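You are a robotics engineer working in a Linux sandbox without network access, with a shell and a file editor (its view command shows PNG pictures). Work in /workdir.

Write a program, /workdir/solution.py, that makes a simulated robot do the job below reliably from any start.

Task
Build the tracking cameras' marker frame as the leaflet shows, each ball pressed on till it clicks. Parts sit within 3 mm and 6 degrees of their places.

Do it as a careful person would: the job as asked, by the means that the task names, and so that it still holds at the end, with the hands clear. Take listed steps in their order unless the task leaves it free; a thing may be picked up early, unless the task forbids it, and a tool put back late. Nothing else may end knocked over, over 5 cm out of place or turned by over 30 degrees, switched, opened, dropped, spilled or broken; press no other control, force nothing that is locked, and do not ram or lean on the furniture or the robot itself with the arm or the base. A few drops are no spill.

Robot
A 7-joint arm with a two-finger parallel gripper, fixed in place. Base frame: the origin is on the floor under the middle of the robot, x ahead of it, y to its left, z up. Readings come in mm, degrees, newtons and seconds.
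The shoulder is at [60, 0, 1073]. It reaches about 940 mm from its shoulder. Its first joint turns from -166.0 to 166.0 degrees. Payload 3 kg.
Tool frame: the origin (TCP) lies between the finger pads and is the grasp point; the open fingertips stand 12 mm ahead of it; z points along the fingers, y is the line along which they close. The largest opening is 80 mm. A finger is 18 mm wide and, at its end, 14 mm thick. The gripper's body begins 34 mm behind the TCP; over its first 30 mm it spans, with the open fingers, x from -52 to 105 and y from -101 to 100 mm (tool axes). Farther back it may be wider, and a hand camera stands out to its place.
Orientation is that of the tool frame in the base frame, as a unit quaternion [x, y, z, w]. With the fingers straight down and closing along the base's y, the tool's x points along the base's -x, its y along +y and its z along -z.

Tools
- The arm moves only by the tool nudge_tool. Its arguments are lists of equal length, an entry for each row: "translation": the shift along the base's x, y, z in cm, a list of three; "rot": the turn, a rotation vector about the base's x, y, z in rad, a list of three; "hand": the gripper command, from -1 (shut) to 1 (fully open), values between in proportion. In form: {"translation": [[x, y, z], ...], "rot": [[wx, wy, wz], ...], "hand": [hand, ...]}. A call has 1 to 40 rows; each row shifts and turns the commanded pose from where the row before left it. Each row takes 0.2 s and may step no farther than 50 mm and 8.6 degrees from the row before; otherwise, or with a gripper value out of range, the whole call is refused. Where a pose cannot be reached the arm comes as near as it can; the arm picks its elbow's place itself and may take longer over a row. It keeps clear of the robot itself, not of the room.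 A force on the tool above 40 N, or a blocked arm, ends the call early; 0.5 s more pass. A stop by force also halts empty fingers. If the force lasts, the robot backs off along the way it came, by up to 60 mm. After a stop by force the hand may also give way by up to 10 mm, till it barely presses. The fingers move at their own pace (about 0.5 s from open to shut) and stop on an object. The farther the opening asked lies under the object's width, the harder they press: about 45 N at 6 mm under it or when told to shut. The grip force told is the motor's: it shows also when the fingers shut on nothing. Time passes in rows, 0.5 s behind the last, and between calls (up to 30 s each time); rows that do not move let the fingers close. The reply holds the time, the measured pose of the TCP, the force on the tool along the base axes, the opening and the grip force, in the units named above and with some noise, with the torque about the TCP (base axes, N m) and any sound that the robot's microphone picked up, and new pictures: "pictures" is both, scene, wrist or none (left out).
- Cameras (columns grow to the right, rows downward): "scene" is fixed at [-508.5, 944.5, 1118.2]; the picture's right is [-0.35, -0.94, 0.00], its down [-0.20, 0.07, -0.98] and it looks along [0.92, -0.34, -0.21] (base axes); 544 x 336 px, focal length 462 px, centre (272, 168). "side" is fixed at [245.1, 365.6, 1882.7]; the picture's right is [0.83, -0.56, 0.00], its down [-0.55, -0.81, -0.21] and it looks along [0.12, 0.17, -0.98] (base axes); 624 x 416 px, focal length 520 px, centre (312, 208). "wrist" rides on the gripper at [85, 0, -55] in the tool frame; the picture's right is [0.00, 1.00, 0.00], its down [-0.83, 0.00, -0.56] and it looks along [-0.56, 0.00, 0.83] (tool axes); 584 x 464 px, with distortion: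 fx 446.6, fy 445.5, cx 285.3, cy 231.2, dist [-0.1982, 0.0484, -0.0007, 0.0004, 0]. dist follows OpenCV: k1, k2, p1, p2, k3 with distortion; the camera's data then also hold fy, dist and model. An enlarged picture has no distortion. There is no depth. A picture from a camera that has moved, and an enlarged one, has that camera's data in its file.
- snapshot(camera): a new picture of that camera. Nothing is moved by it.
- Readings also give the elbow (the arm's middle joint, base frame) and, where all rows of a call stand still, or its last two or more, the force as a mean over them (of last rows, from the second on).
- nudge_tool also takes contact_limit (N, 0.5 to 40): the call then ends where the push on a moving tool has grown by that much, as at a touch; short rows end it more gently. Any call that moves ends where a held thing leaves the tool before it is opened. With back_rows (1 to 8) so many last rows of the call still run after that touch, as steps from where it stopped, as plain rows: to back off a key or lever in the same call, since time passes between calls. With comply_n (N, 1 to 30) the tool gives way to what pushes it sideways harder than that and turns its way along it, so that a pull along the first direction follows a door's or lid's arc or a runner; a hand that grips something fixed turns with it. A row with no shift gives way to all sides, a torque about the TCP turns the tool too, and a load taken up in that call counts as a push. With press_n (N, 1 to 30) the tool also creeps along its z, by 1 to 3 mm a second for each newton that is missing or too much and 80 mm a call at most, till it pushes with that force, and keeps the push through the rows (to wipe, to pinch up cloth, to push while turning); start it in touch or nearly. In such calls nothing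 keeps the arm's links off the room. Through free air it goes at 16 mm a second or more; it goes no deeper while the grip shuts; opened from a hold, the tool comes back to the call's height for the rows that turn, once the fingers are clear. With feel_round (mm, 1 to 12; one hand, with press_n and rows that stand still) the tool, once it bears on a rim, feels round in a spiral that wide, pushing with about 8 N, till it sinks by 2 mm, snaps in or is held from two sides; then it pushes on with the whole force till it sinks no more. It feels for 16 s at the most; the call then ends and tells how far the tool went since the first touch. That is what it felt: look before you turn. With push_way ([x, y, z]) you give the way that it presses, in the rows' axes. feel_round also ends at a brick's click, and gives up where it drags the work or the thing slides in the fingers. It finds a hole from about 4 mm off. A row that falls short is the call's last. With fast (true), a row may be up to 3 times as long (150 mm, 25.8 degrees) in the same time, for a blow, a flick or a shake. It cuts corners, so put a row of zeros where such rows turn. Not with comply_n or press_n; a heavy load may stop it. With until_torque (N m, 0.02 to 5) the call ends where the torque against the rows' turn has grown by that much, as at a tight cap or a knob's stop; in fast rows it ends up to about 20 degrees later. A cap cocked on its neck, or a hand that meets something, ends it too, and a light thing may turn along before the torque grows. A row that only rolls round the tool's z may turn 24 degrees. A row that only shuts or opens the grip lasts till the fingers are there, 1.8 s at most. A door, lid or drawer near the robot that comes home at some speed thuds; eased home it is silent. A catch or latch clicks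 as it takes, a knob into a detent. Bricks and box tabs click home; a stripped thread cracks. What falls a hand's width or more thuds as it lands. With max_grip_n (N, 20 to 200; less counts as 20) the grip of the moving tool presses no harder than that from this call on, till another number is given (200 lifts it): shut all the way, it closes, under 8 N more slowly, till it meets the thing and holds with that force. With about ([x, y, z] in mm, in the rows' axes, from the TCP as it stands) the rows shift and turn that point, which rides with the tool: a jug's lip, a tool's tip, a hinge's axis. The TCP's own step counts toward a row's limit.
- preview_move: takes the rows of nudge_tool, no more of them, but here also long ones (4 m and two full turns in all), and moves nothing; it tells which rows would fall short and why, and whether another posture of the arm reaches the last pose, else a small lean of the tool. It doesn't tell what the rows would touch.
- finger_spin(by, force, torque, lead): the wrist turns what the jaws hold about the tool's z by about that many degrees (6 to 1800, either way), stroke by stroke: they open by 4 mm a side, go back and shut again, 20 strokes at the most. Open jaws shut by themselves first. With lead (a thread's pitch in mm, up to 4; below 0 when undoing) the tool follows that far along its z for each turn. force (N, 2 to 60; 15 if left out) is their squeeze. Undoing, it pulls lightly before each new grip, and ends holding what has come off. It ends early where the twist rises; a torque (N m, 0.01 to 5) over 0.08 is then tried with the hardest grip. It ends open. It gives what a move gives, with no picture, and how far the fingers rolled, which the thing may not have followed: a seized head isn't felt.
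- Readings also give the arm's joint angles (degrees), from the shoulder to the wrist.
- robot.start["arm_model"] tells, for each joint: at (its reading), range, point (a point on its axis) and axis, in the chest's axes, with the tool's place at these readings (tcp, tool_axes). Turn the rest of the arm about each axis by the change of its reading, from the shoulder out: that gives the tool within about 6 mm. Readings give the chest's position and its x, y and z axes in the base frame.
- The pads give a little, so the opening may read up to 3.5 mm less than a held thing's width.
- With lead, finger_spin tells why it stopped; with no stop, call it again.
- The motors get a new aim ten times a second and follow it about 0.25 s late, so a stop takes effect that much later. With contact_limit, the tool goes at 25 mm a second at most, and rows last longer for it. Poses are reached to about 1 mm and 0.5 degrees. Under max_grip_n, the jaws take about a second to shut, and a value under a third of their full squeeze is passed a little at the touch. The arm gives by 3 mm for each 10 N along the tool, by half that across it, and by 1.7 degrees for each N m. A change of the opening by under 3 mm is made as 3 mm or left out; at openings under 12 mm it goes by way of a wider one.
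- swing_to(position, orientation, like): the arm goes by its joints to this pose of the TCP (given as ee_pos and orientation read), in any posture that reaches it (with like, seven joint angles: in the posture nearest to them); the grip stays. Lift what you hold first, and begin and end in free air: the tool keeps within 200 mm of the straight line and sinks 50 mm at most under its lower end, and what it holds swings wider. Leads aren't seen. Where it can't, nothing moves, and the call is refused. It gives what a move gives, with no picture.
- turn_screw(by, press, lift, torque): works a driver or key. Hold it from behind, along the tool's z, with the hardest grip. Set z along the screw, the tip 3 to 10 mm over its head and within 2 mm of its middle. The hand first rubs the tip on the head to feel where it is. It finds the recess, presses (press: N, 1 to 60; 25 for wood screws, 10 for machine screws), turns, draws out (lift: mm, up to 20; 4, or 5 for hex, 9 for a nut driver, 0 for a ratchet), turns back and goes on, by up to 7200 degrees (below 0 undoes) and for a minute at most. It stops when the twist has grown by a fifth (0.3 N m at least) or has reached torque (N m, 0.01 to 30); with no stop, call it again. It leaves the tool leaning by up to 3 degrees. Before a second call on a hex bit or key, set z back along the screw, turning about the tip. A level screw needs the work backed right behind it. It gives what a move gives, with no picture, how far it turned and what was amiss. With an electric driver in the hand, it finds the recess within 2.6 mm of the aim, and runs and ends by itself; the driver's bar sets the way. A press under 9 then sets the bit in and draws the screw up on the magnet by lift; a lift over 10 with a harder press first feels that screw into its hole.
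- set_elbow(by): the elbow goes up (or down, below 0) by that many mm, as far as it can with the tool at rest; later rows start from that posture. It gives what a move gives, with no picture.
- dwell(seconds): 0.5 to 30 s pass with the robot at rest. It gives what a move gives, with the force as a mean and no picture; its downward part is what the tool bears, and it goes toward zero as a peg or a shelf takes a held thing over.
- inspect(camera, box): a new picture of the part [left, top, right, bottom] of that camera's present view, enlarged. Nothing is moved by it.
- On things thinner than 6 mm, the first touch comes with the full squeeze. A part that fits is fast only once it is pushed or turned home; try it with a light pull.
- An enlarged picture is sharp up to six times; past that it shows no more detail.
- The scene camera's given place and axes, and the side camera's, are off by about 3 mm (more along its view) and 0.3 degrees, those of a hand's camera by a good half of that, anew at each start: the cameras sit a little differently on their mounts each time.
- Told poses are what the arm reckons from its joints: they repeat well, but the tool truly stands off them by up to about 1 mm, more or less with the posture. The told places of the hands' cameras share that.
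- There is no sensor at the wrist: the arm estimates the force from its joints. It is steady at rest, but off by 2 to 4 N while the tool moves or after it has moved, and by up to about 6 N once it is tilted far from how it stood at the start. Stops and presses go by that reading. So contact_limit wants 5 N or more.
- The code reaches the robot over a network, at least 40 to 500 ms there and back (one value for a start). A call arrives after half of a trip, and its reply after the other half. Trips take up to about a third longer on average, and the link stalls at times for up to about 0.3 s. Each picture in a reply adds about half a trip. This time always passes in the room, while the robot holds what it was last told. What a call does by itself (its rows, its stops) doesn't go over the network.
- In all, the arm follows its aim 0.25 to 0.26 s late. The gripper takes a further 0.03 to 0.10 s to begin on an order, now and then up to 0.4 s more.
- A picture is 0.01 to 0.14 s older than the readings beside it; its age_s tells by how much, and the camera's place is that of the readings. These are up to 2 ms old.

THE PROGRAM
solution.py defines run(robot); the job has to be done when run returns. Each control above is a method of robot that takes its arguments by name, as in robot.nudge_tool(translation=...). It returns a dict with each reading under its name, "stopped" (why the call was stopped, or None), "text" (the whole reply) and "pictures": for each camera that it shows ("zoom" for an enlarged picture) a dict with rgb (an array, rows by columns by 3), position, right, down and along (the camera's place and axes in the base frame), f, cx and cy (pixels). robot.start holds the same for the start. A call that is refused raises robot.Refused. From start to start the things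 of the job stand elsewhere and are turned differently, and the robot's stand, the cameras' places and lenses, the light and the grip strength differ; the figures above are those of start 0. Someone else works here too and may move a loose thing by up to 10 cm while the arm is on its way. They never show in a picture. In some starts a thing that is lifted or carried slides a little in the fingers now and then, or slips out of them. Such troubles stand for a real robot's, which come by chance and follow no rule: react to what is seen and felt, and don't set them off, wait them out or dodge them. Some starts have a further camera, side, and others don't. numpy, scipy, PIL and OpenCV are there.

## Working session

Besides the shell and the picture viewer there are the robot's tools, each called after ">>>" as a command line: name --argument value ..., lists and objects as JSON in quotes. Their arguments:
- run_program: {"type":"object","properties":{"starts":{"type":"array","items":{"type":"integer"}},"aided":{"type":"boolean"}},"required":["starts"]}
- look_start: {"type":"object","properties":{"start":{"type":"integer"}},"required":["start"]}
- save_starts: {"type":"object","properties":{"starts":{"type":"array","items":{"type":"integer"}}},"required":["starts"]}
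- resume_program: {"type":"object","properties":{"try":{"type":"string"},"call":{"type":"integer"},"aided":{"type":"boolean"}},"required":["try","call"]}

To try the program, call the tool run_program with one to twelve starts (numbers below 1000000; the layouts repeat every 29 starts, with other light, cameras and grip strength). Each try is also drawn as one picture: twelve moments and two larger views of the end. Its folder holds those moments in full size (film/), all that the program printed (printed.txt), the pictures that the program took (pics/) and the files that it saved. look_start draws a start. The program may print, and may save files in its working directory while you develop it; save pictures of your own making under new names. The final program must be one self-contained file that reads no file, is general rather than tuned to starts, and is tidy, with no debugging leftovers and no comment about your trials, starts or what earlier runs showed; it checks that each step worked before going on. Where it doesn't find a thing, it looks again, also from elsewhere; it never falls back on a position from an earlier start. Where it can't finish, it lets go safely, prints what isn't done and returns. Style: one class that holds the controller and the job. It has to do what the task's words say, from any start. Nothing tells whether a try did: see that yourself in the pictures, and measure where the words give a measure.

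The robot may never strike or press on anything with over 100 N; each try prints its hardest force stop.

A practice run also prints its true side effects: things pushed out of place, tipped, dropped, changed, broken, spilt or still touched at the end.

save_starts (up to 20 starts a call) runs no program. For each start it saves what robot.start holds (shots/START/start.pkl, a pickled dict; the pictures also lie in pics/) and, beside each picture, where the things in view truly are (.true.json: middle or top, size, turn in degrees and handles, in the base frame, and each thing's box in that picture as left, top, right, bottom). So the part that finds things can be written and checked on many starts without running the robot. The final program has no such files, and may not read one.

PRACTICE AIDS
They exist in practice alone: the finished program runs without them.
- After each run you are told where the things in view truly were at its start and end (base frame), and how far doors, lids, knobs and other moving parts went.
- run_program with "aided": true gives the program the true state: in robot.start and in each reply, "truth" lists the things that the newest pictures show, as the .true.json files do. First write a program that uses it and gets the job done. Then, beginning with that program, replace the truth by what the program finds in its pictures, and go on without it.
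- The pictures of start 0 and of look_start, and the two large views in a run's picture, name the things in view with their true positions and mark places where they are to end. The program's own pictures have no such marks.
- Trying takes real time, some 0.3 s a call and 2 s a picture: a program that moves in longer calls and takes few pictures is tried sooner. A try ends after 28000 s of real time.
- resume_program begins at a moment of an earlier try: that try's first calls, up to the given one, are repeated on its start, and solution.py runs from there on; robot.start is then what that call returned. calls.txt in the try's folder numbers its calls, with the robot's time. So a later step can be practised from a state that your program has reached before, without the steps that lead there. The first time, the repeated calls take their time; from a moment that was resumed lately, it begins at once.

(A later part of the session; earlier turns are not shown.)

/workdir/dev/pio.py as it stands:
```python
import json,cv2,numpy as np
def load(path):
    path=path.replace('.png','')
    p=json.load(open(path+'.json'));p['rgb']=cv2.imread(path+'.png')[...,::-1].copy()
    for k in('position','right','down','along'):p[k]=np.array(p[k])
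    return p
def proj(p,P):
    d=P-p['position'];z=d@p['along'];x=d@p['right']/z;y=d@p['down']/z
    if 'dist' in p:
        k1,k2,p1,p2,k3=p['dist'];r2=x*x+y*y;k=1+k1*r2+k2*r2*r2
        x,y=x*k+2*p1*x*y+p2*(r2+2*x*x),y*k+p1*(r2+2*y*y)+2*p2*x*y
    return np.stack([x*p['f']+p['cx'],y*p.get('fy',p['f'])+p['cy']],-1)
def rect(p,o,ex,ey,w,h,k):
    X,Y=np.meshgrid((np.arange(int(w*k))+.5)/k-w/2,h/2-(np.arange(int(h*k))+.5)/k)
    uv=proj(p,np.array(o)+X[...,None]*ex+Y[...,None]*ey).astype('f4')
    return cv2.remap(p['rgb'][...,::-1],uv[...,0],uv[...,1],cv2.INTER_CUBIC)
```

```bash
cd /workdir && sed -n 1,380p src/f_job.py
```

```text
class FrameBuilder:
    """Finds the parts with the hand camera, plans each move round them and builds the frame."""

    def __init__(self, robot):
        self.robot = robot
        start = robot.start
        self.model, self.chest = start["arm_model"], np.array(start["chest position"])
        self.shoulder = self.chest + self.model["point"][0]
        self.clicked = False
        self.read(start)
        self.tool = self.aim = tool_poses(np.array([self.model["at"]]), self.model, self.chest)[0]
        self.lens = np.linalg.inv(self.tool) @ camera_pose(start["pictures"]["wrist"])
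        self.bearing = self.bearing_of(self.tool[:3, 3])
        self.opening = 80.0
        self.mount = np.eye(4)
        self.white = self.table = self.ground = None
        self.parts, self.built, self.astray = {}, set(), set()
        self.held = self.grip = None
        self.surveys = 0
        self.surveyed = self.calibrated = self.sited = False

    # Moving

    def read(self, reply):
        self.reply = reply
        self.tool = make_pose(reply["ee_pos"], Rotation.from_quat(reply["orientation"]).as_rotvec(degrees=True))
        self.joints = np.array(reply["joint angles"])
        self.width = reply["grip_width"]
        self.clicked |= "snap" in str(reply.get("heard"))

    def bearing_of(self, point):
        x, y = (point - self.shoulder)[:2]
        return np.degrees(np.arctan2(y, x))

    def follow(self, way, **options):
        """Moves through some poses, a row for each, and tells whether nothing ended the move early."""
        legs = list(zip([self.aim, *way], way))
        self.read(self.robot.nudge_tool(
            translation=[((b - a)[:3, 3] / 10).tolist() for a, b in legs],
            rot=[np.radians(turn_between(a, b)).tolist() for a, b in legs],
            hand=[self.opening / 40 - 1] * len(legs), pictures="none", **options))
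        arrived = not self.reply["stopped"] and "out of reach" not in self.reply["text"]
        self.aim = way[-1] if arrived else self.tool
        self.check_hold()
        return arrived

    def move(self, target, step=40.0, **options):
        return self.follow(between(self.aim, target, step), **options)

    def rise(self, height, step=40.0):
        return self.move(shifted(self.aim, height * UP), step)

    def set_opening(self, opening):
        if opening != self.opening:
            self.opening = opening
            self.read(self.robot.nudge_tool(translation=[[0, 0, 0]] * 3, rot=[[0, 0, 0]] * 3,
                                            hand=[opening / 40 - 1] * 3, pictures="none"))

    def check_hold(self):
        if self.held and self.width < KINDS[kind_of(self.held)].width - 7:
            name, self.held = self.held, None
            del self.parts[name]
            self.astray.add(name)
            raise RuntimeError(f"the {name} has left the fingers")

    def bodies(self, tools):
        """The frames and boxes of the hand and of what it holds."""
        hand = [(tools, hand_boxes(self.width))]
        return hand + [(tools @ self.grip, BOUNDS[self.held][None])] if self.held else hand

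    def are_free(self, tools):
        """At which of these poses the hand and what it holds stay well clear of everything."""
        free = np.ones(len(tools), bool)
        for body in self.bodies(tools) if self.table is not None else ():
            free &= lowest(*body) > self.table + CLEARANCE - 2
            for name, points in clouds_of(self.parts, self.held).items():
                free &= gaps(*body, points) > MARGINS.get(name, 3) + 8
        return free

    def joint_way(self, joints, count):
        return tool_poses(np.linspace(self.joints, joints, count), self.model, self.chest)

    def travel(self, target):
        """Swings to a pose by the lowest free way, rising before and sinking after as needed."""
        for _ in range(12):
            ends = np.array([shifted(target, lift * UP) for lift in
                             np.arange(0, max(self.aim[2, 3] - target[2, 3], 0) + 70, 22)])
            for end, joints, strain in zip(ends, *postures(ends, self.shoulder)):
                if np.isfinite(strain) and self.are_free(self.joint_way(joints, 40)).all():
                    if not (self.swing(end, joints) and (end[2, 3] == target[2, 3] or self.move(target))):
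                        raise RuntimeError("the hand was stopped on its way")
                    return
            if not self.rise(25):
                self.move(shifted(self.aim, -30 * heading(self.bearing_of(self.aim[:3, 3]))))
        raise RuntimeError("there is no free way for the hand")

    def swing(self, target, joints):
        """Goes by the joints, or along the same way in rows where that is refused; tells whether it arrived."""
        try:
            self.read(self.robot.swing_to(position=target[:3, 3].tolist(), like=joints.tolist(),
                                          orientation=Rotation.from_matrix(target[:3, :3]).as_quat().tolist()))
        except self.robot.Refused:
            return self.follow_corners([*self.joint_way(joints, 20)[1:-1], target], 40)
        self.aim = self.tool if self.reply["stopped"] else target
        self.check_hold()
        return not self.reply["stopped"]

    def follow_corners(self, corners, step):
        way = [pose for a, b in zip([self.aim, *corners], corners) for pose in between(a, b, step)]
        return all(self.follow(way[k:k + 40]) for k in range(0, len(way), 40))

    def carry(self, target):
        """Takes the held part to a pose of the tool: gently, low, and round things rather than over them."""
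        joints, strain = postures(target, self.shoulder)
        shift = (target - self.aim)[:3, 3]
        line = self.joint_way(joints[0], int(max(np.linalg.norm(shift) / 14, np.abs(joints - self.joints).max() / 7)) + 3)
        line[0], line[-1] = self.aim, target
        line[:, :3, 3] = np.linspace(self.aim[:3, 3], target[:3, 3], len(line))
        line[:, 2, 3] += self.table + CLEARANCE - np.min([lowest(*body) for body in self.bodies(line)], 0)
        bow = np.outer(np.sin(np.linspace(0, np.pi, len(line))), np.cross(UP, shift))
        cost, way = min((self.route(line, bow * bulge) for bulge in (0, -0.15, 0.15, -0.3, 0.3, -0.5, 0.5)),
                        key=lambda route: route[0])
        for end, pose in ((0, self.aim), (-1, target)):
            way[end, 2, 3] = max(way[end, 2, 3], pose[2, 3])
        if np.isfinite(cost + strain[0]):
            self.follow_corners(way, 18)
        self.travel(target)

    def route(self, line, detour):
        """The cost and the poses of a way beside a line, raised where something stands in it."""
        way, rises, blocked = line.copy(), np.zeros(len(line)), np.ones(len(line), bool)
        way[:, :3, 3] += detour
        while blocked.any() and rises.max() < 220:
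            blocked[blocked] = ~self.are_free(way[blocked])
            rises[blocked] += 12
            way[blocked, 2, 3] += 12
        way[:, 2, 3] += maximum_filter1d(rises, 3) - rises
        room = lookup(self.ground, (way @ self.grip)[:, :3, 3])
        steps = np.linalg.norm(np.gradient(way[:, :2, 3], axis=0), axis=1)
        cost = steps @ (1 + rises / 20 + 3 * np.maximum(1 - room / 90, 0) ** 2)
        return cost if not blocked.any() and np.isfinite(postures(way, self.shoulder)[1]).all() else np.inf, way

    def sink(self, distance, give, step=1.2):
        """Lowers the tool by a distance, or till it lags so far behind its aim; tells how far it went."""
        top, lag = self.tool[2, 3], self.tool[2, 3] - self.aim[2, 3]
        while top - self.tool[2, 3] < distance and self.tool[2, 3] - self.aim[2, 3] - lag < give:
            if not self.rise(-step):
                break
        return top - self.tool[2, 3]

    def unload(self):
        self.rise(max(self.tool[2, 3] - self.aim[2, 3] - 0.5, 0.0), step=4)

    # Seeing

    def snap(self):
        picture = self.robot.snapshot(camera="wrist")["pictures"]["wrist"]
        self.tool = camera_pose(picture) @ np.linalg.inv(self.lens)
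        if self.held:
            self.parts[self.held] = self.tool @ self.grip
        return picture, self.tool, self.width

    def look(self):
        return make_view(*self.snap(), self.white, self.mount)

    def others(self, name):
        return {other: pose for other, pose in self.parts.items() if other != name}

    def match(self, name, pose, view, reach):
        """A part's pose near the expected one, and the share of its outline that the view bears out."""
        turn = play_of(name, pose)
        pose = search(name, pose, [view], self.others(name), reach, turn)
        return fit(name, pose, [view], self.others(name), (3, 3, 0.3, 0, 0, turn), reach / 3)[:2]

    def locate(self, name, views):
        """Measures a part from near: its height from all the views, its place from the last."""
        others, turn = self.others(name), 0 if is_round(name) else 1
        views = views[-1:] if is_lying(self.parts[name]) else views
        pose, support = self.match(name, self.parts[name], views[-1], 10 if len(views) == 1 else 2.5)
        if len(views) > 1:
            pose = fit(name, pose, [views[0], views[-1]], others, (2, 2, 2, 0, 0, turn), 1.2)[0]
            pose, support, _ = fit(name, pose, views[-1:], others, (0.3, 0.3, 0, 0, 0, 0.3 * turn), 1.0)
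        if support < 0.4 or abs((pose - self.parts[name])[2, 3]) > 3.5:
            self.astray.add(name)
            raise RuntimeError(f"the {name} is not where it was")
        self.parts[name] = pose

    def best_match(self, name, poses, views, fallen=False):
        """Of some likely poses of a part, the one that the views bear out best, or None."""
        best, best_score, others = None, 0.0, self.others(name)
        for pose in poses:
            sizes = [outline_size(view, name, pose, others) for view in views]
            pose, support = self.match(name, pose, views[np.argmax(sizes)], 9)
            if max(sizes) < 8 or name in POST_LENGTH and not shows_colour(views[np.argmax(sizes)], name, pose):
                continue
            score = support - 0.45
            if fallen:
                turn = play_of(name, pose)
                pose, support, _ = fit(name, pose, views, others, (2, 2, 1 + turn, 0, 2 * turn, turn), 3)
                score = (support - 0.45) * sum(outline_size(view, name, pose, others) for view in views)
            middle = middle_of(name, pose)[None]
            if score > best_score and all(gaps(other[None], BOUNDS[n][None], middle)[0] for n, other in others.items()):
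                best, best_score = pose, score
        return best

    def usual_poses(self, name, views, classes):
        poses = [] if name in BALLS else guesses(name, resting(name, self.table), views, classes)
        if is_round(name) and "holder" in self.parts:
            poses += [self.parts["holder"] @ make_pose(slot) for slot in HOLDER_SLOTS[kind_of(name)]]
        return poses

    def find_fallen(self, name, views, classes):
        """Looks for a part in all the ways that it may have come to rest."""
        seats = [self.parts[base] @ SEATS[name] for base in {BASES[name]} & self.parts.keys()]
        if name in BALLS:
            pose = find_ball(name, views, self.table, self.others(name))
            return self.best_match(name, seats, views) if pose is None else pose
        poses = self.usual_poses(name, views, classes)
        if name in POST_LENGTH:
            seats += poses + guesses(name, resting(name, self.table + HOLDER_HEIGHT), views, classes)
            poses = guesses(name, resting(name, self.table, True), views, classes)
        return self.best_match(name, seats + [lean for flat in poses for lean in leanings(name, flat)], views, True)

    def find(self, name, known, views, classes):
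        pose = self.best_match(name, [known[name]], views) if name in known else None
        if pose is None and (name not in self.astray or name not in BASES or name in BALLS):
            pose = self.best_match(name, self.usual_poses(name, views, classes), views)
        if pose is None and name in BASES:
            self.astray.add(name)
            pose = self.find_fallen(name, views, classes)
        return pose

    def examine(self, name):
        """Looks closely, from above and from two sides, at how a part lies that has gone astray."""
        self.set_opening(80.0)
        views = self.look_round(middle_of(name, self.parts[name]), 200, (10, 10, 33))
        pose = self.find_fallen(name, views, [classify(view.image) for view in views]) if len(views) > 1 else None
        if pose is None:
            del self.parts[name]
            raise RuntimeError(f"the {name} cannot be made out")
        if name in BALLS:
            pose = attitude_of_ball(name, self.match(name, pose, views[-1], 12)[0], views[-1], self.others(name))
        self.parts[name] = pose
        self.astray.discard(name)

    def survey(self):
        """Looks over the table from high up, from other places each time, and finds all the parts."""
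        radius, tilt = ((520, 12), (560, 18), (470, 8))[self.surveys % 3]
        self.surveys += 1
        self.set_opening(80.0)
        bearings = np.linspace(max(self.bearing - 75, -95), min(self.bearing + 75, 95), 8)
        if self.bearing_of(self.tool[:3, 3]) > bearings.mean():
            bearings = bearings[::-1]
        shots = []
        for bearing in bearings:
            self.travel(hand_pose(self.shoulder + radius * heading(bearing) + 225 * UP, bearing + 180, tilt))
            shots.append(self.snap())
        self.white = table_colour([shot[0] for shot in shots])
        self.interpret([make_view(*shot, self.white, self.mount) for shot in shots])

    def interpret(self, views):
        if not self.calibrated:
            self.table = find_table_height(views)
        leaflet = find_leaflet(views, self.table)
        if leaflet is not None:
            self.parts["leaflet"] = leaflet
        elif "leaflet" not in self.parts:
            raise RuntimeError("the leaflet is not in sight")
        views = [without(view, corners_of("leaflet", self.parts["leaflet"]), 3) for view in views]
        classes = [classify(view.image) for view in views]
        known, self.parts = self.parts, {"leaflet": self.parts["leaflet"]}
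        for name in ("holder", "block", *BASES):
            if name in self.built and BASES[name] in self.parts:
                pose = self.parts[BASES[name]] @ SEATS[name]
            else:
                pose = self.find(name, known, views, classes)
            if pose is not None:
                self.parts[name] = pose
        missing = [name for name in MODELS if name not in self.parts]
        if missing:
            raise RuntimeError("not in sight: " + ", ".join(missing))
        self.ground = find_ground(views, self.table, self.parts)
        self.surveyed, self.sited = True, False

    def look_round(self, spot, distance, tilts):
        """Views of a spot, one for each tilt of the hand, from sides as far apart as can be reached."""
        views, seen = [], []
        for tilt in tilts:
            tools = np.array([hand_pose((0, 0, 0), yaw, tilt) for yaw in range(0, 360, 15)])
            tools[:, :3, 3] = spot - (tools @ self.lens @ [0, 0, distance, 1])[:, :3]
            tools = tools[(postures(tools, self.shoulder)[1] < 1.2) & self.are_free(tools)]
            if len(tools):
                seen.append(max(tools, key=lambda tool: sum(np.linalg.norm(turn_between(tool, other)) ** 0.5
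                                                            for other in seen)))
                self.travel(seen[-1])
                views.append(self.look())
        return views

    def calibrate(self):
        """Finds the camera's true place on the hand, and the table's height, from views round the block."""
        views = self.look_round(middle_of("block", self.parts["block"]), 250, (30, 0) * 3)
        self.locate("block", views[-1:])
        pose, support, mount = fit("block", self.parts["block"], views, self.others("block"), (5, 5, 8, 0, 0, 3),
                                   reach=6, camera_slack=(1, 1, 1, 0.1, 0.1, 0.1))
        if len(views) < 3 or support < 0.3:
            raise RuntimeError("the views of the block disagree")
        self.parts = {name: shifted(part, (pose[2, 3] - self.table) * UP) for name, part in self.parts.items()}
        self.parts["block"], self.table, self.mount = pose, pose[2, 3], self.mount @ mount
        self.calibrated, self.surveyed = True, False

    # Planning

    def is_loose(self, name):
        return name in BASES and name not in self.built

    def rooms(self, frames, boxes, clouds):
        """For each thing and each way (a row of frames), the room that the boxes leave beyond its margin."""
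        return {name: gaps(frames.reshape(-1, 4, 4), boxes, points).reshape(frames.shape[:2]).min(1)
                - MARGINS.get(name, 3) for name, points in clouds.items()}

    def crowding(self, frames, boxes, clouds):
        cost = np.zeros(len(frames))
        for name, room in self.rooms(frames, boxes, clouds).items():
            cost += np.where(room < 0, BLOCKED if self.is_loose(name) else np.inf, 0.6 * np.maximum(1 - room / 18, 0) ** 2)
        return cost

    def effort(self, ways, opening, clouds, swivels=SWIVELS):
        """The cost of each way (a row of tool poses) for the arm and the hand."""
        boxes, tools = hand_boxes(opening), ways.reshape(-1, 4, 4)
        joints, strain = postures(tools, self.shoulder, swivels)
        strain[lowest(tools, boxes) < self.table + 0.5] = np.inf
        cost = strain.reshape(ways.shape[:2]).max(1)
        cost[(np.abs(np.diff(joints.reshape(*ways.shape[:2], 7), axis=1)) > 90).any((1, 2))] = np.inf
        possible = np.isfinite(cost)
        cost[possible] += self.crowding(ways[possible], boxes, clouds)
        wrists = (tools @ levels(-joints[:, 4:] * UP, 0)).reshape(ways.shape)
        possible = np.isfinite(cost)
        cost[possible] += self.crowding(wrists[possible], WRIST_LINK, clouds)
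        return cost

    def efforts(self, name, poses, grips, clouds):
        ways = (poses[:, None] @ grips).reshape(-1, 1, 4, 4)
        return self.effort(ways, opening_for(name), clouds).reshape(len(poses), -1)

    def plan(self, name, parts, goals, goal_costs, anyhow=False):
        """The cheapest way to take a part and to set it down at one of the goals."""
        clouds, starts = clouds_of(parts, name), spun(name, parts[name])
        grips, costs = grips_of(name, is_lying(parts[name]), anyhow)
        takes, puts = self.efforts(name, starts, grips, clouds), self.efforts(name, goals, grips, clouds)
        puts += goal_costs[:, None]
        costs = costs + takes.min(0) + puts.min(0)
        best = np.argmin(costs)
        return Plan(costs[best], grips[best], np.array([starts[takes[:, best].argmin()], goals[puts[:, best].argmin()]]))

    def plan_fitting(self, name, parts):
        goals = spun(name, parts[BASES[name]] @ SEATS[name])
        outward = (goals[0] - parts["block"])[:3, 3] * FLAT
        against_arm = np.maximum(goals[:, :3, 0] @ outward / (np.linalg.norm(outward) + 10) - 0.4, 0)
        crowding = self.crowding(goals[:1, None], BOUNDS[name][None], clouds_of(parts, name, BASES[name]))
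        return self.plan(name, parts, goals, crowding + 4 * against_arm * is_round(name))

    def outlook(self, site):
        """The cost of building the frame with the block at a site."""
        parts, cost = {**self.parts, "block": site}, 0.0
        for name, base in BASES.items():
            step = self.plan_fitting(name, parts).cost
            if np.isinf(step) and name in ARM_LENGTH:
                step = BLOCKED + self.plan_drag(name, parts).cost
            cost += min(step, 4 * BLOCKED)
            parts[name] = parts[base] @ SEATS[name]
        return cost

    def places(self, name, reach, spacing, turns, outline):
        """Level poses round a part at which an outline lies on the table, with their costs."""
        pose = self.parts[name]
        steps = np.arange(-reach, reach + 1, spacing)
        moves = lattice(steps, steps, turns)
        poses = levels(moves + [*pose[:2, 3], yaw_of(pose)], self.table)
```

```bash
cd /workdir && sed -n 381,740p src/f_job.py
```

```text
        points = place_all(poses, outline)
        room = lookup(self.ground, points).min(1)
        radii = np.linalg.norm((points - self.shoulder) * FLAT, axis=2)
        costs = (np.linalg.norm(moves[:, :2], axis=1) / 300 + np.abs(moves[:, 2]) / 240
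                 + 3 * np.maximum(1 - room / 30, 0) ** 2 + (np.maximum(radii.max(1) - 720, 0) / 70) ** 2
                 + (np.maximum(380 - radii.min(1), 0) / 50) ** 2)
        best = np.argsort(np.where(room > 3, costs, np.inf))[:min((room > 3).sum(), 1500)]
        return poses[best], costs[best]

    def glance(self, sites):
        """A quick guess at the cost of building the frame at each site."""
        frame, gone, costs = completed({"block": np.eye(4)}), ["block"], np.zeros(len(sites))
        for name in ARM_LENGTH:
            gone.append(name)
            clouds = clouds_of(self.parts, *gone)
            costs += self.efforts(name, sites @ frame[name], grips_of(name)[0][[5, 7]], clouds).min(1)
            costs += self.crowding(sites[:, None] @ frame[name], BOUNDS[name][None], clouds)
        for name in POST_LENGTH:
            apart = np.linalg.norm((sites @ frame[name] - self.parts["holder"])[:, :2, 3], axis=1)
            costs += 2 * np.maximum(1 - apart / 220, 0)
        return costs

    def plan_slides(self, sites):
        """For each site, the cheapest way to slide the block there."""
        block, clouds = self.parts["block"], clouds_of(self.parts, "block")
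        ways = np.array([slide_way(block, site, 9) for site in sites])
        grips, costs = grips_of("block")
        costs = costs + np.stack([self.effort(ways @ grip, opening_for("block"), clouds, SWIVELS[:1]) for grip in grips], 1)
        costs += 1 + self.crowding(ways[:, 1:], BOUNDS["block"][None], clouds)[:, None]
        room = lookup(self.ground, place_all(ways[:, 1:], footprint("block")))
        costs += 2 * BLOCKED * (room < 2).mean(2).max(1)[:, None]
        costs[np.abs(sites - block)[:, :2].max((1, 2)) < 1e-3] = 0
        return [Plan(cost.min(), grips[cost.argmin()], way) for cost, way in zip(costs, ways)]

    def plan_site(self):
        """The slide that brings the block to where the frame is built most easily."""
        frame = completed({"block": np.eye(4)})
        outline = np.vstack([place(frame[name], footprint(name)) for name in ("block", *ARM_LENGTH)])
        sites, costs = self.places("block", 300, 20, np.arange(-180, 180, 15), outline)
        glances = self.glance(sites)
        best = np.argsort(costs + glances)[:300]
        slides = [slide._replace(cost=slide.cost + cost) for slide, cost in zip(self.plan_slides(sites[best]), costs[best])]
        shortlist = np.argsort([slide.cost for slide in slides] + glances[best])[:10]
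        return min((slides[k]._replace(cost=slides[k].cost + self.outlook(slides[k].way[-1])) for k in shortlist),
                   key=lambda plan: plan.cost)

    def plan_parking(self, name, needed, lying=False):
        """How to set a part down, standing or lying, well away from the needed points and from all else."""
        rest, clouds = resting(name, 0, lying), clouds_of(self.parts, name)
        corners, righting = corners_of(name, rest), is_lying(self.parts[name]) and not lying
        spots, costs = self.places(name, 240, 20, np.arange(-180, 180, 20) if play_of(name, rest) else [0],
                                   place(rest, CLOUDS[name]) if lying else footprint(name))
        padded = np.array([corners.min(0), corners.max(0)]) + np.outer((-1, 1), FLAT) * (25 if is_round(name) else 12)
        costs += self.crowding(spots[:, None], padded[None], {**clouds, "needed": needed})
        best = np.argsort(costs)[:600 if lying else 60]
        spots, costs = spots[best] @ rest, costs[best]
        if righting:
            tops = np.array([self.parts["holder"] @ make_pose(spot) for spot in HOLDER_SPOTS])
            crowding = self.crowding(tops[:, None], BOUNDS[name][None], clouds_of(self.parts, name, "holder"))
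            spots, costs = np.concatenate([spots, tops]), np.concatenate([costs, crowding + (name not in BALLS)])
        costs += self.efforts(name, spots, grips_of(name, lying)[0][:2 if lying else None], clouds).min(1).clip(0, BLOCKED)
        best = np.argsort(costs)[:len(costs) if righting else 40 if lying else 8]
        goals = np.array([spun(name, spot) for spot in spots[best]])
        return self.plan(name, self.parts, goals.reshape(-1, 4, 4), np.repeat(costs[best], goals.shape[1]), not righting)

    def plan_drag(self, name, parts):
        """How to draw an arm nearer, or a lying post along its axis, with the shut fingers on its back."""
        pose, clouds = parts[name], clouds_of(parts, name)
        outward = (middle_of(name, pose) - self.shoulder) * FLAT
        bearing = self.bearing_of(middle_of(name, pose))
        if name in ARM_LENGTH:
            swerves = np.linspace(-60, 60, 5)
            shifts = -np.clip(np.linalg.norm(outward) - 760, 40, 80) * heading(bearing + swerves)
            costs = (swerves / 50) ** 2
        else:
            shifts = np.outer((-45, 45, -80, 80, -120, 120), heading(yaw_of(pose)))
            costs = np.linalg.norm(shifts, axis=1) / 100
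        ways = np.array([[shifted(pose, shift * t) for t in np.linspace(0, 1, 4)] for shift in shifts])
        costs += self.crowding(ways[:, 1:], BOUNDS[name][None] + [[4], [-4]], clouds)
        costs += 2 * BLOCKED * (lookup(self.ground, place_all(ways[:, -1], CLOUDS[name])) < 2).mean(1)
        if is_lying(pose):
            costs += self.efforts(name, ways[:, -1], grips_of(name, True, True)[0], clouds).min(1).clip(0, BLOCKED)
        grips, grip_costs = presses_of(name, pose, bearing)
        costs = costs[:, None] + grip_costs + [self.effort(way @ grips[:, None], 0, clouds) for way in ways]
        way, grip = np.unravel_index(np.argmin(costs), costs.shape)
        return Plan(costs.min(), grips[grip], ways[way])

    def blockers(self, name, plan, opening):
        clouds = clouds_of(self.parts, name)
        hand = self.rooms((plan.way @ plan.grip)[None], hand_boxes(opening), clouds)
        part = self.rooms(plan.way[None, 1:], BOUNDS[name][None], clouds)
        return [other for other in clouds if self.is_loose(other) and min(hand[other], part[other]) < 0]

    # Handling

    def approach(self, name, plan, opening):
        """Brings the hand over a part and measures the part; gives the view."""
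        self.parts[name] = plan.way[0]
        self.set_opening(opening)
        self.travel(shifted(plan.way[0] @ plan.grip, 80 * UP))
        view = self.look()
        self.locate(name, [view])
        return view

    def take(self, name, plan):
        first = self.approach(name, plan, opening_for(name))
        if not self.move(self.parts[name] @ plan.grip, step=8, contact_limit=9):
            raise RuntimeError(f"the fingers did not get down to the {name}")
        self.locate(name, [first, self.look()])
        miss = (self.parts[name] @ plan.grip - self.tool)[:3, 3]
        if np.linalg.norm(miss) > 0.6:
            self.move(shifted(self.aim, miss))
        grip = np.linalg.inv(self.tool) @ self.parts[name]
        self.set_opening(0.0)
        if not -3.5 < self.width - KINDS[kind_of(name)].width < (9 if is_lying(self.parts[name]) else 3.5):
            raise RuntimeError(f"the fingers did not close on the {name}")
        self.held, self.grip = name, grip

    def lift(self):
        if not (self.rise(22, step=5) and self.rise(15)):
            raise RuntimeError(f"the {self.held} did not come up")

    def release(self):
        name, self.held = self.held, None
        self.parts[name] = self.tool @ self.grip
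        self.set_opening(opening_for(name))
        self.rise(20, step=8)
        self.rise(55)

    def measure_grip(self, view):
        """Measures how the held part lies between the fingers."""
        name, others = self.held, self.others(self.held)
        expected = self.tool @ self.grip
        if outline_size(view, name, expected, others) < 25:
            return
        pivot = make_pose(self.tool[:3, 3]) @ shifted(expected, -expected[:3, 3])
        slack = (1, 1, 0, 0.3, 0.1, 0) if is_round(name) else (1, 1, 0, 0, 0, 1)
        pose, support, _ = fit(name, expected, [view], others, slack, 1.5, pivot)
        if support < 0.45 or abs((np.linalg.inv(expected) @ pose)[0, 3]) > 1.2:
            slack = (5, 1, 3, 0.5, 6, 0 if is_round(name) else 1)
            starts = [search(name, pivot @ make_pose(turn=(0, pitch, 0)) @ np.linalg.inv(pivot) @ expected, [view], others, 8, 0)
                      for pitch in (-8, 0, 8)]
            pose, support, _ = max((fit(name, start, [view], others, slack, 3, pivot) for start in starts),
                                   key=lambda found: found[1])
        if support < 0.3:
            raise RuntimeError(f"the {name} cannot be seen between the fingers")
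        self.parts[name], self.grip = pose, np.linalg.inv(self.tool) @ pose

    def steer(self, goal):
        """Moves so that the held part comes to a pose."""
        if not self.move(goal @ np.linalg.inv(self.tool @ self.grip) @ self.aim, step=15):
            raise RuntimeError(f"the {self.held} was stopped on its way")

    def trim(self, goal):
        """The arm settles in small jerks, so it is rocked a little till the held part rests on its aim."""
        for count in range(14):
            spot = (self.tool @ self.grip)[:3, 3]
            miss = goal[:3, 3] - spot
            if np.linalg.norm(miss * (1, 1, 0.2)) < 0.22:
                break
            gain = 1.0 if np.linalg.norm(miss * FLAT) > 0.8 else np.array([0.4, 0.4, 1.0])
            self.move(make_pose(spot + gain * miss, 0.1 * heading(137 * count)) @ shifted(self.aim, -spot), step=6)

    def height_over(self, goal):
        return (self.tool @ self.grip - goal)[2, 3]

    def insert(self, name, plan):
        """Lines the held part up by sight and feels it into its seat, trying beside the aim after a miss."""
        base, depth = BASES[name], KINDS[kind_of(name)].depth
        seat = np.linalg.inv(self.parts[base]) @ plan.way[-1]
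        self.carry(shifted(plan.way[-1], (depth + 55) * UP) @ np.linalg.inv(self.grip))
        views = []

        def aim():
            views.append(self.look())
            self.measure_grip(views[-1])
            self.locate(base, views)
            return self.parts[base] @ seat

        for gap in (25, 10):
            self.steer(shifted(aim(), (depth + gap) * UP))
        for offset in OFFSETS:
            goal = aim() @ make_pose((*offset, 0))
            self.trim(shifted(goal, (depth + 2) * UP))
            if self.sink(6, give=1.6) > 4 and self.press_home(goal):
                self.unload()
                return self.release()
            self.unload()
            self.rise(max(depth + 10 - self.height_over(goal), 0), step=6)
        raise RuntimeError(f"the {name} does not go into the {base}")

    def press_home(self, goal):
        if self.held not in BALLS:
            self.sink(self.height_over(goal) + 3, give=2.5, step=2)
            return self.height_over(goal) < 3
        self.clicked = False
        for _ in range(16):
            if self.clicked or self.reply["contact_force"][2] > 30 or not self.rise(-1.2):
                break
        return self.clicked

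    def is_seated(self, name):
        seat = self.parts[BASES[name]] @ SEATS[name]
        return np.linalg.norm(middle_of(name, self.parts[name]) - middle_of(name, seat)) < 3

    def confirm(self, name):
        """Makes sure by sight that a part that was let go sits in its seat."""
        self.locate(name, [self.look()])
        if not self.is_seated(name):
            self.astray.add(name)
            raise RuntimeError(f"the {name} has not stayed in its seat")
        self.parts[name] = self.parts[BASES[name]] @ SEATS[name]
        self.built.add(name)

    def set_down(self, spot):
        self.carry(shifted(spot, 30 * UP) @ np.linalg.inv(self.grip))
        self.measure_grip(self.look())
        self.steer(shifted(spot, 6 * UP))
        self.sink(12, give=1.2)
        self.unload()
        if is_lying(spot):
            self.astray.add(self.held)
        self.release()

    def slide_block(self, plan):
        self.take("block", plan)
        way = slide_way(self.parts["block"], plan.way[-1], 40)
        arrived = self.follow(way @ np.linalg.inv(way[0]) @ self.aim, contact_limit=25)
        self.release()
        self.locate("block", [self.look()])
        miss = corners_of("block", self.parts["block"]) - corners_of("block", way[-1])
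        self.sited = arrived and np.abs(miss).max() < 6

    def drag(self, name, plan):
        self.approach(name, plan, 0.0)
        if not self.move(shifted(self.parts[name] @ plan.grip, 5 * UP), step=8, contact_limit=9):
            raise RuntimeError(f"the fingers did not get down to the {name}")
        self.sink(12, give=1.8)
        self.move(shifted(self.aim, (plan.way[-1] - plan.way[0])[:3, 3]), step=4, contact_limit=15)
        self.rise(60)
        self.set_opening(80.0)
        self.parts[name] = shifted(self.parts[name], 0.7 * (plan.way[-1] - plan.way[0])[:3, 3])
        self.astray |= {name} & POST_LENGTH.keys()
        self.surveyed = False

    # The job

    def needed_for(self, name, plan):
        """Points that a plan, and the frame that is to come, need free."""
        site = plan.way[-1] if name == "block" else self.parts["block"]
        return np.vstack([swept(plan.way @ plan.grip, hand_boxes(opening_for(name))), swept(plan.way, BOUNDS[name][None]),
                          *clouds_of(completed({"block": site})).values()])

    def move_aside(self, name, needed):
        """Parks a part out of the way: standing if that can be done, else as it lies. Failing that, drags it."""
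        if name in self.astray:
            self.examine(name)
        for lying in (False, True)[:1 + is_lying(self.parts[name])]:
            plan = self.plan_parking(name, needed, lying)
            if np.isfinite(plan.cost) and not self.blockers(name, plan, opening_for(name)):
                self.take(name, plan)
                self.lift()
                return self.set_down(plan.way[-1])
        if name in ARM_LENGTH or name in POST_LENGTH and lying:
            plan = self.plan_drag(name, self.parts)
            if np.isfinite(plan.cost) and not self.blockers(name, plan, 0):
                return self.drag(name, plan)
        raise RuntimeError(f"the {name} cannot be reached")

    def make_way(self, name, plan):
        """Moves aside a loose part that is in a plan's way; tells whether there was one."""
        blockers = self.blockers(name, plan, opening_for(name))
        if blockers:
            self.move_aside(blockers[0], self.needed_for(name, plan))
        return bool(blockers)

    def site_block(self):
        plan = self.plan_site()
        if np.isinf(plan.cost):
            raise RuntimeError("there is no place for the frame")
        if np.allclose(plan.way[0], plan.way[-1], atol=1e-3):
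            self.sited = True
        elif not self.make_way("block", plan):
            self.slide_block(plan)

    def advance(self, name):
        """Fits a part, or first stands it up, or brings nearer what could not be taken, or clears the way."""
        frame, parts = completed({"block": self.parts["block"]}), dict(self.parts)
        if name in self.astray:
            self.examine(name)
            parts[name] = self.parts[name]
            if name not in BALLS and self.is_seated(name):
                return self.confirm(name)
        for part in self.left_to_do()[:2 if name == "red arm" else 1]:
            if is_lying(parts[part]) or np.isinf(self.plan_fitting(part, parts).cost):
                return self.move_aside(part, np.vstack([*clouds_of(frame).values()]))
            parts[part] = frame[part]
        plan = self.plan_fitting(name, self.parts)
        if not self.make_way(name, plan):
            self.take(name, plan)
            self.lift()
            self.insert(name, plan)
            self.confirm(name)

    def back_off(self):
        """Sets down what the hand holds and lifts the open hand clear."""
        if self.held in BASES:
            self.astray.add(self.held)
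            try:
                self.unload()
                self.lift()
                self.parts[self.held] = self.tool @ self.grip
                around = place(self.parts["block"], lattice(range(-100, 201, 20), range(-100, 201, 20), [10]))
                plan = self.plan_parking(self.held, around, is_lying(self.parts[self.held]))
                self.set_down(plan.way[-1])
            except RuntimeError as trouble:
                print(f"Setback: {trouble}.")
        if self.held in BASES:
            self.sink(250, give=2.5, step=2)
            self.unload()
        if self.held:
            self.release()
        elif self.tool[2, 3] < self.shoulder[2] - 50:
            self.set_opening(min(max(self.opening, self.width + 15), 80.0))
            self.rise(60)

    def left_to_do(self):
        return [name for name in BASES if name not in self.built]

    def build(self):
        setbacks = 0
        for _ in range(80):
            try:
                if not self.surveyed:
                    self.survey()
                elif not self.calibrated:
                    self.calibrate()
                elif not (self.sited or self.built):
                    self.site_block()
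                elif self.left_to_do():
                    self.advance(self.left_to_do()[0])
                else:
                    break
            except RuntimeError as trouble:
                print(f"Setback: {trouble}.")
                self.surveyed, setbacks = False, setbacks + 1
                self.back_off()
                if setbacks > 11:
                    break
        if self.tool[2, 3] < self.shoulder[2]:
            self.rise(80)
        print("Not fitted: " + ", ".join(self.left_to_do()) + "." if self.left_to_do() else "The frame is built.")


def run(robot):
    FrameBuilder(robot).build()
```

```bash
cd /workdir && cat dev/hook.py dev/sum.sh dev/off.py; cat dev/mock.py; ls dev runs
```

```text
import pickle as _pk, time as _tm, traceback as _tb
np.set_printoptions(precision=2, suppress=True, linewidth=200)
_LOG = []
FORCE = set()
def _rv(P): return Rotation.from_matrix(P[:3, :3]).as_rotvec(degrees=True)
def _hook(name, before=None, after=None):
    inner = getattr(FrameBuilder, name)
    def outer(self, *a, **k):
        t0 = _tm.process_time(); memo = before(self, *a, **k) if before else None
        r = inner(self, *a, **k)
        if after: after(self, r, memo, _tm.process_time() - t0, *a, **k)
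        return r
    setattr(FrameBuilder, name, outer)
def _say(self, *a): print(f"[{self.reply.get('time', 0):.0f} p{len(_LOG)}]", *a)
_fit = fit; _last = {}
def fit(*a, **k):
    r = _fit(*a, **k); _last['support'] = r[1]; _last['n'] = _last.get('n', 0) + 1; return r
_snap = FrameBuilder.snap
def _snap2(self):
    real = self.robot
    class R:
        def snapshot(_, **k):
            r = real.snapshot(**k); _last['truth'] = r.get('truth'); return r
    self.robot = R()
    try: r = _snap(self)
    finally: self.robot = real
    _LOG.append(dict(picture={k: v for k, v in r[0].items() if k != 'rgb'}, tool=r[1], width=r[2], parts=dict(self.parts), held=self.held, grip=self.grip, mount=self.mount, white=self.white, table=self.table, truth=_last['truth'], notes=[], built=set(self.built)))
    return r
FrameBuilder.snap = _snap2
def _loc(self, r, memo, dt, name, views):
    e = np.linalg.inv(memo) @ self.parts[name]; _LOG[-1]['notes'].append(('locate', name, self.parts[name], len(views)))
    _say(self, '   loc', name, len(views), 'd', e[:3, 3], f"{yaw_of(e):.2f} sup {_last['support']:.2f} z {self.parts[name][2, 3] - self.table:.2f}")
_hook('locate', lambda s, n, v: s.parts[n], _loc)
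def _gr(self, r, memo, dt, view):
    e = np.linalg.inv(memo[0]) @ self.grip; _LOG[-1]['notes'].append(('grip', self.held, self.parts[self.held], 1))
    _say(self, '   grip', self.held, 'd', e[:3, 3], _rv(e), f"sup {_last['support']:.2f} tcp", np.linalg.inv(self.grip)[:3, 3], 'LOOSE' * (_last['n'] - memo[1] > 1))
_hook('measure_grip', lambda s, v: (s.grip, _last['n']), _gr)
def _st(self, r, memo, dt, goal):
    _last['steer'] = (np.linalg.inv(goal) @ self.tool @ self.grip)
_hook('trim', None, _st)
def _sk(self, r, memo, dt, distance, give, step=1.2):
    e = _last.pop('steer', None)
    _say(self, f'   sink {r:.1f}/{distance:.1f} lag {self.tool[2, 3] - self.aim[2, 3]:.1f}', 'F', self.reply['contact_force'], 'drift', (self.tool - memo)[:2, 3], *(() if e is None else ('from', e[:3, 3], _rv(e))))
_hook('sink', lambda s, *a, **k: s.tool, _sk)
_hook('press_home', None, lambda s, r, m, dt, goal: _say(s, '   home', r, f'over {s.height_over(goal):.1f}', s.reply['contact_force'], s.reply.get('heard')))
def _pl(tag):
    def f(self, r, memo, dt, *a, **k):
        _say(self, tag, a[:1], a[2:], f'cost {r.cost:.1f} cpu {dt:.1f} grip', r.grip[:3, 3], f'tilt {np.degrees(np.arcsin(r.grip[2, 0])):.0f}', r.way[0][:2, 3], f'{yaw_of(r.way[0]):.0f} ->', r.way[-1][:2, 3], f'{yaw_of(r.way[-1]):.0f}')
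    return f
_hook('plan_site', None, _pl('SITE')); _hook('plan_parking', None, _pl('PARK'))
_hook('approach', lambda s, n, p, o: _pl('TAKE')(s, p, 0, 0, n))
_hook('take', None, lambda s, r, m, dt, n, p: _say(s, '   width', s.width, 'F', s.reply['contact_force'], 'q', s.joints.round().astype(int)))
_hook('drag', lambda s, n, p: _say(s, 'DRAG', n))
_hook('set_down', None, lambda s, r, m, dt, spot: _say(s, 'SET', spot[:3, 3], is_lying(spot)))
def _iv(self, r, memo, dt, views):
    _say(self, f'SURVEY cpu {dt:.1f} table {self.table:.1f}', {n: p[:3, 3].round().astype(int).tolist() for n, p in self.parts.items()})
    _last.setdefault('worlds', []).append((self.table, dict(self.parts), tuple(self.ground), dict(self.robot.start, pictures={'wrist': {k: v for k, v in self.robot.start['pictures']['wrist'].items() if k != 'rgb'}})))
_hook('interpret', None, _iv)
_hook('calibrate', None, lambda s, r, m, dt: _say(s, f"CALIB table {s.table:.2f} sup {_last['support']:.2f} mount", s.mount[:3, 3], _rv(s.mount)))
_hook('swing', None, lambda s, r, m, dt, t, j: (not r or np.abs(s.joints - j).max() > 15) and _say(s, '   swing', r, t[:3, 3], j.round(), s.joints.round()))
def _fc(self, r, memo, dt, corners, step):
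    z = [(c @ self.grip)[2, 3] - self.table for c in corners] if self.held else [0]
    _say(self, '   rows', r, len(corners), f'z {np.median(z):.0f}/{max(z):.0f}', 'dq', (self.joints - postures(corners[-1], self.shoulder)[0][0]).round())
_hook('follow_corners', None, _fc)
def _tru(name): return sorted({(tuple(t['centre']), t['yaw'], t.get('tilt')) for t in _last['truth'] or () if t['name'] == ('marker ball' if name in BALLS else name)})
def _ex(self, r, memo, dt, name):
    p = self.parts[name]; _LOG[-1]['notes'].append(('examine', name, p, 3))
    _say(self, 'EXAM', name, middle_of(name, p), f'yaw {yaw_of(p):.0f} tilt {np.degrees(np.arccos(min(p[2, 2], 1))):.0f} cpu {dt:.0f} TRUE', min(_tru(name) or [((0, 0, 0),)], key=lambda t: np.linalg.norm(t[0] - p[:3, 3])))
_hook('examine', None, _ex)
_rng = np.random.default_rng()
_follow = FrameBuilder.follow
def _follow2(self, way, **k):
    names = [f.name for f in _tb.extract_stack()]
    if self.held in FORCE and 'carry' in names and 'insert' in names and len(way) > 8:
        FORCE.discard(self.held); n = int(_rng.uniform(0.15, 0.95) * len(way)); way = way[:n + 2]
        legs = list(zip([self.aim, *way], way))
        self.read(self.robot.nudge_tool(translation=[((b - a)[:3, 3] / 10).tolist() for a, b in legs], rot=[np.radians(turn_between(a, b)).tolist() for a, b in legs], hand=[-1] * (len(legs) - 3) + [0.1] * 3, pictures='none'))
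        self.opening = 50; self.set_opening(0.0); self.aim = self.tool; _say(self, 'FORCED'); self.check_hold()
    return _follow(self, way, **k)
FrameBuilder.follow = _follow2
_hook('follow', None, lambda s, r, m, dt, w, **k: (not r or s.reply.get('heard') not in (None, 'snap')) and _say(s, '   STOP', s.reply['stopped'], s.reply.get('heard'), s.reply['contact_force'], (s.tool - w[-1])[:3, 3], [l for l in s.reply['text'].split('\n') if 'reach' in l]))
def _ch(self):
    if self.held and self.width < KINDS[kind_of(self.held)].width - 7:
        _say(self, 'DROP', self.held, 'at', (self.tool @ self.grip)[:3, 3], 'from', _last.get('took'), [l for l in self.reply['text'].split('\n') if l.split(':')[0] not in self.robot.start and 'joints allow' not in l], [f.name for f in _tb.extract_stack()[-7:-2] if f.name != 'outer'])
        _last['drop'] = self.held
_hook('check_hold', _ch)
_hook('lift', lambda s: _last.update(took=(s.tool[:3, 3].round(), s.reply['time'])))
def run(robot):
    try: FrameBuilder(robot).build()
    except Exception: print(_tb.format_exc())
    _pk.dump(dict(log=_LOG, worlds=_last.get('worlds')), open('log.pkl', 'wb'))
    print('cpu', round(_tm.process_time()))
#!/bin/bash
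for d in /workdir/runs/$1_start*; do echo "== ${d##*/} sinks: $(grep -o 'sink [0-9.-]*/6' $d/printed.txt | sed 's/sink //;s/\/6//' | tr '\n' ' ')"; grep "Setback\|LOOSE\|STOP\|DROP\|EXAM\|DRAG\|SET\|Error\|fitted\|built" $d/printed.txt | cut -c1-${2:-170} | head -${3:-30}; done
import sys,pickle,json,glob,numpy as np,cv2,time
sys.path[:0]=['/workdir','/workdir/dev']
from mont import mont
from plan import truth
from pio import load
for f in sorted(glob.glob('/workdir/src/[a-f]_*.py')): exec(compile(open(f).read(),f,'exec'))
np.set_printoptions(precision=2,suppress=True,linewidth=170)
NOM=np.eye(4);NOM[:3,:3]=Rotation.from_matrix(np.array([[0,1,0],[-0.8265,0,-0.563],[-0.563,0,0.8265]]).T).as_matrix();NOM[:3,3]=[85,0,-55]
def cam_of(p):
    c=make_pose(p['position']);c[:3,:3]=Rotation.from_matrix(np.column_stack([p['right'],p['down'],p['along']])).as_matrix();return c
def tool_of(p): return cam_of(p)@np.linalg.inv(NOM)
def tpose(t):
    P=level([*t['centre'][:2],t['foot_top_z'][0]],t['yaw'])
    if t['name'] in ARM_LENGTH: P=P@make_pose((-ARM_LENGTH[t['name']]/2,0,0))
    return P
def tworld(things):
    w={};k=0
    for t in things:
        n={'corner block':'block','marker holder':'holder'}.get(t['name'],t['name'])
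        if n=='marker ball': n=BALLS[min(k,2)];k+=1
        if n in MODELS: w[n]=tpose(t)
    return w
def show(view,items=(),others={},k=1):
    im=np.clip(view.image[...,::-1]*170,0,255).astype('u1');im=cv2.resize(im,None,fx=k,fy=k,interpolation=cv2.INTER_CUBIC)
    for name,pose in items:
        for tone,pts,nm in contours(view,name,pose,{a:b for a,b in others.items() if a!=name}):
            px,dep=project(view,place(pose,pts));off,h=find_edges(view,tone,place(pose,pts),nm,0.7)
            for p,o,hh,dd in zip(px,off,h,dep):
                ok=hh>0.03 and abs(o)*dd/view.focal<2.5*max(.15,.5*dd/view.focal)
                cv2.circle(im,tuple(np.round(((p+.5)*k-.5)*8).astype(int)),8,(0,255,255) if ok else (255,0,255),-1,cv2.LINE_AA,3)
    return im
def runlog(d):
    d=d if d.startswith('/') else '/workdir/runs/'+d
    L=pickle.load(open(d+'/log.pkl','rb'))['log'];F=sorted(glob.glob(d+'/pics/*_wrist.png'),key=lambda f:int(f.split('/')[-1].split('_')[0]));F=F[len(F)-len(L):]
    for e,f in zip(L,F): e['file']=f
    return L
def vw(e,white=None):
    p=dict(e['picture'],rgb=cv2.imread(e['file'])[...,::-1].copy())
    return make_view(p,e['tool'],e['width'],e['white'] if e['white'] is not None else white,e['mount'])
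def crop(im,view,P,half,k,size=300):
    px,d=project(view,np.array(P));h=int(half*view.focal/d*k);return cv2.resize(cv2.getRectSubPix(im,(2*h,2*h),tuple(map(float,px*k))),(size,size),interpolation=cv2.INTER_AREA)
from off import *
import traceback
WS=pickle.load(open('/workdir/tmp/worlds.pkl','rb'))
class Robot:
    class Refused(Exception): pass
class Mock(FrameBuilder):
    def __init__(s,n,seed=None):
        r=Robot();r.start=pickle.load(open(f'/workdir/shots/{n}/start.pkl','rb'));super().__init__(r)
        table,parts,g=WS[n][:3];s.table=774.;s.ground=Chart(*g);s.log=[];s.world0=None
        s.parts={k:shifted(p,(774-table)*UP) for k,p in parts.items()}
        if BALLS[0] not in s.parts:
            H=s.parts['holder']
            if place(np.linalg.inv(H),s.parts['blue post'][:3,3])[1]<0: H=H@level((0,0,0),180)
            for b,x in zip(BALLS,(-55,0,55)): s.parts[b]=H@make_pose((x,-30,22))
        s.calibrated=s.surveyed=True;s.world0=dict(s.parts);s.top=0
    def survey(s): s.log.append('S');s.surveyed=True;s.sited=False;s.set_opening(80.)
    def follow(s,way,**k):
        for p in way:
            sw=np.arange(-70,71,2.);q,sp=joint_angles(p[None],s.shoulder,sw)
            ok=(sp[0]>0)&(q[0]>JOINT_LOW-[60,5,12,22,12,40,10]).all(1)&(q[0]<JOINT_HIGH+[60,5,12,8,12,12,10]).all(1)
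            d=np.where(ok,np.abs(q[0]-s.joints).sum(1),np.inf)
            if d.min()>200: s.log.append('SHORT');s.aim=s.tool;return False
            s.joints=q[0][d.argmin()];s.tool=s.aim=p
        return True
    def swing(s,t,j): s.tool=s.aim=t;s.joints=j;s.top=max(s.top,(t@s.grip)[2,3]-774 if s.held else 0);return True
    def set_opening(s,o): s.opening=o;s.width=o or s.w
    def approach(s,n,p,o): s.w=KINDS[kind_of(n)].width*(o>0);s.log.append(f'{n[:7].replace(" ","")}:{p.cost:.1f}/t{np.degrees(np.arcsin(p.grip[2,0])):.0f}');return super().approach(n,p,o)
    def look(s):
        if s.held: s.parts[s.held]=s.tool@s.grip
    def locate(s,*a): pass
    def examine(s,n): s.astray.discard(n)
    def measure_grip(s,v): pass
    def trim(s,g): s.steer(g)
    def sink(s,d,give,step=0): s.rise(-d);return d
    def press_home(s,goal): s.rise(-s.height_over(goal));return True
    def set_down(s,spot): s.log.append('PARK'+'lie'*bool(is_lying(spot))+'top'*bool(spot[2,3]>790 and not is_lying(spot)));n=s.held;super().set_down(spot);s.parts[n]=spot
    def drag(s,n,p): s.log.append('DRAG');super().drag(n,p)
    fall=None
    def insert(s,n,p):
        if n==s.fall:
            s.fall=None;s.held=None;s.astray.add(n);cl=clouds_of(s.parts,n)
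            for _ in range(200):
                t=s.rng.random();c=p.way[0][:3,3]*t+p.way[-1][:3,3]*(1-t)+s.rng.normal(size=3)*50
                P=level((*c[:2],774),s.rng.random()*360)@resting(n,0,True)
                if lookup(s.ground,corners_of(n,P)).min()>0 and min(gaps(P[None],BOUNDS[n][None],c)[0] for c in cl.values())>0: break
            s.parts[n]=P;s.log=[f'gap{min(gaps(P[None],BOUNDS[n][None],c)[0] for c in cl.values()):.0f}'];s.world0[n]=P;s.left_to_do=lambda:[n]*(n not in s.built);raise RuntimeError('fell '+n)
        super().insert(n,p)
    def back_off(s): s.held=None;s.rise(60)
def draw(m,n):
    c=m.world0['block'][:2,3];k=0.42;px=lambda P:np.round(((P[:,:2]-c)*[k,-k]+190)).astype('i4')
    X,Y=np.meshgrid(np.arange(380),np.arange(380));im=np.where((lookup(m.ground,np.dstack([(X-190)/k+c[0],(190-Y)/k+c[1]]))>0)[...,None],235,150).repeat(3,2).astype('u1')
    col=lambda n:{'red':(0,0,220),'green':(0,160,0),'blue':(220,0,0),'holder':(60,150,210),'block':(50,50,50)}.get(n.split()[0],(120,120,120))
    for W,fill in((m.world0,0),(m.parts,1)):
        for nm,p in W.items():
            h=cv2.convexHull(px(corners_of(nm,p)))
            cv2.fillConvexPoly(im,h,col(nm)) if fill and nm in('block',*BASES) else cv2.polylines(im,[h],True,col(nm),1)
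    cv2.circle(im,tuple(map(int,px(m.shoulder[None])[0])),int(800*k),(0,200,200),1);cv2.putText(im,str(n),(5,20),0,0.7,(255,0,255),2);return im
def one(n):
    k,n=divmod(n,100);m=Mock(n);t=time.time();m.rng=np.random.default_rng(k*100+n)
    if k: m.fall=list(BASES)[2+(k+n)%6]
    import io,contextlib;o=io.StringIO()
    with contextlib.redirect_stdout(o):
        try: m.build()
        except Exception: print(traceback.format_exc())
    print(n,f'{time.time()-t:.0f}s top{m.top:.0f}',' '.join(m.log),o.getvalue().replace('\n',' '),flush=True);return draw(m,n)
if __name__=='__main__':
    from multiprocessing import Pool
    with Pool(2) as P: ims=P.map(one,[int(a) for a in sys.argv[1:]] or sorted(WS),1)
    mont(ims,'/workdir/tmp/a.png',5,0.8)
dev:
e1.py
e2.py
e3.py
e4.py
e5.py
e6.py
e7.py
e8.py
hook.py
k1.py
lib0.py
lib1.py
m1.py
mkstates.py
mock.py
off.py
pio.py
sum.sh
t1.py
t10.py
t11.py
t12.py
t13.py
t2.py
t3.py
t4.py
t5.py
t6.py
t7.py
t8.py
t9.py

runs:
003_start2
004_start28
005_start24
006_start8
007_start1
008_start1
009_start1
010_start6
012_start16
013_start0
013_start1
013_start10
013_start13
013_start14
013_start19
013_start21
013_start23
013_start27
013_start28
013_start4
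013_start6
014_start1
015_start1
016_start1
016_start10
016_start23
017_start12
017_start2
017_start20
017_start26
017_start3
017_start5
017_start7
017_start9
018_start0
019_start0
020_start2
020_start23
```

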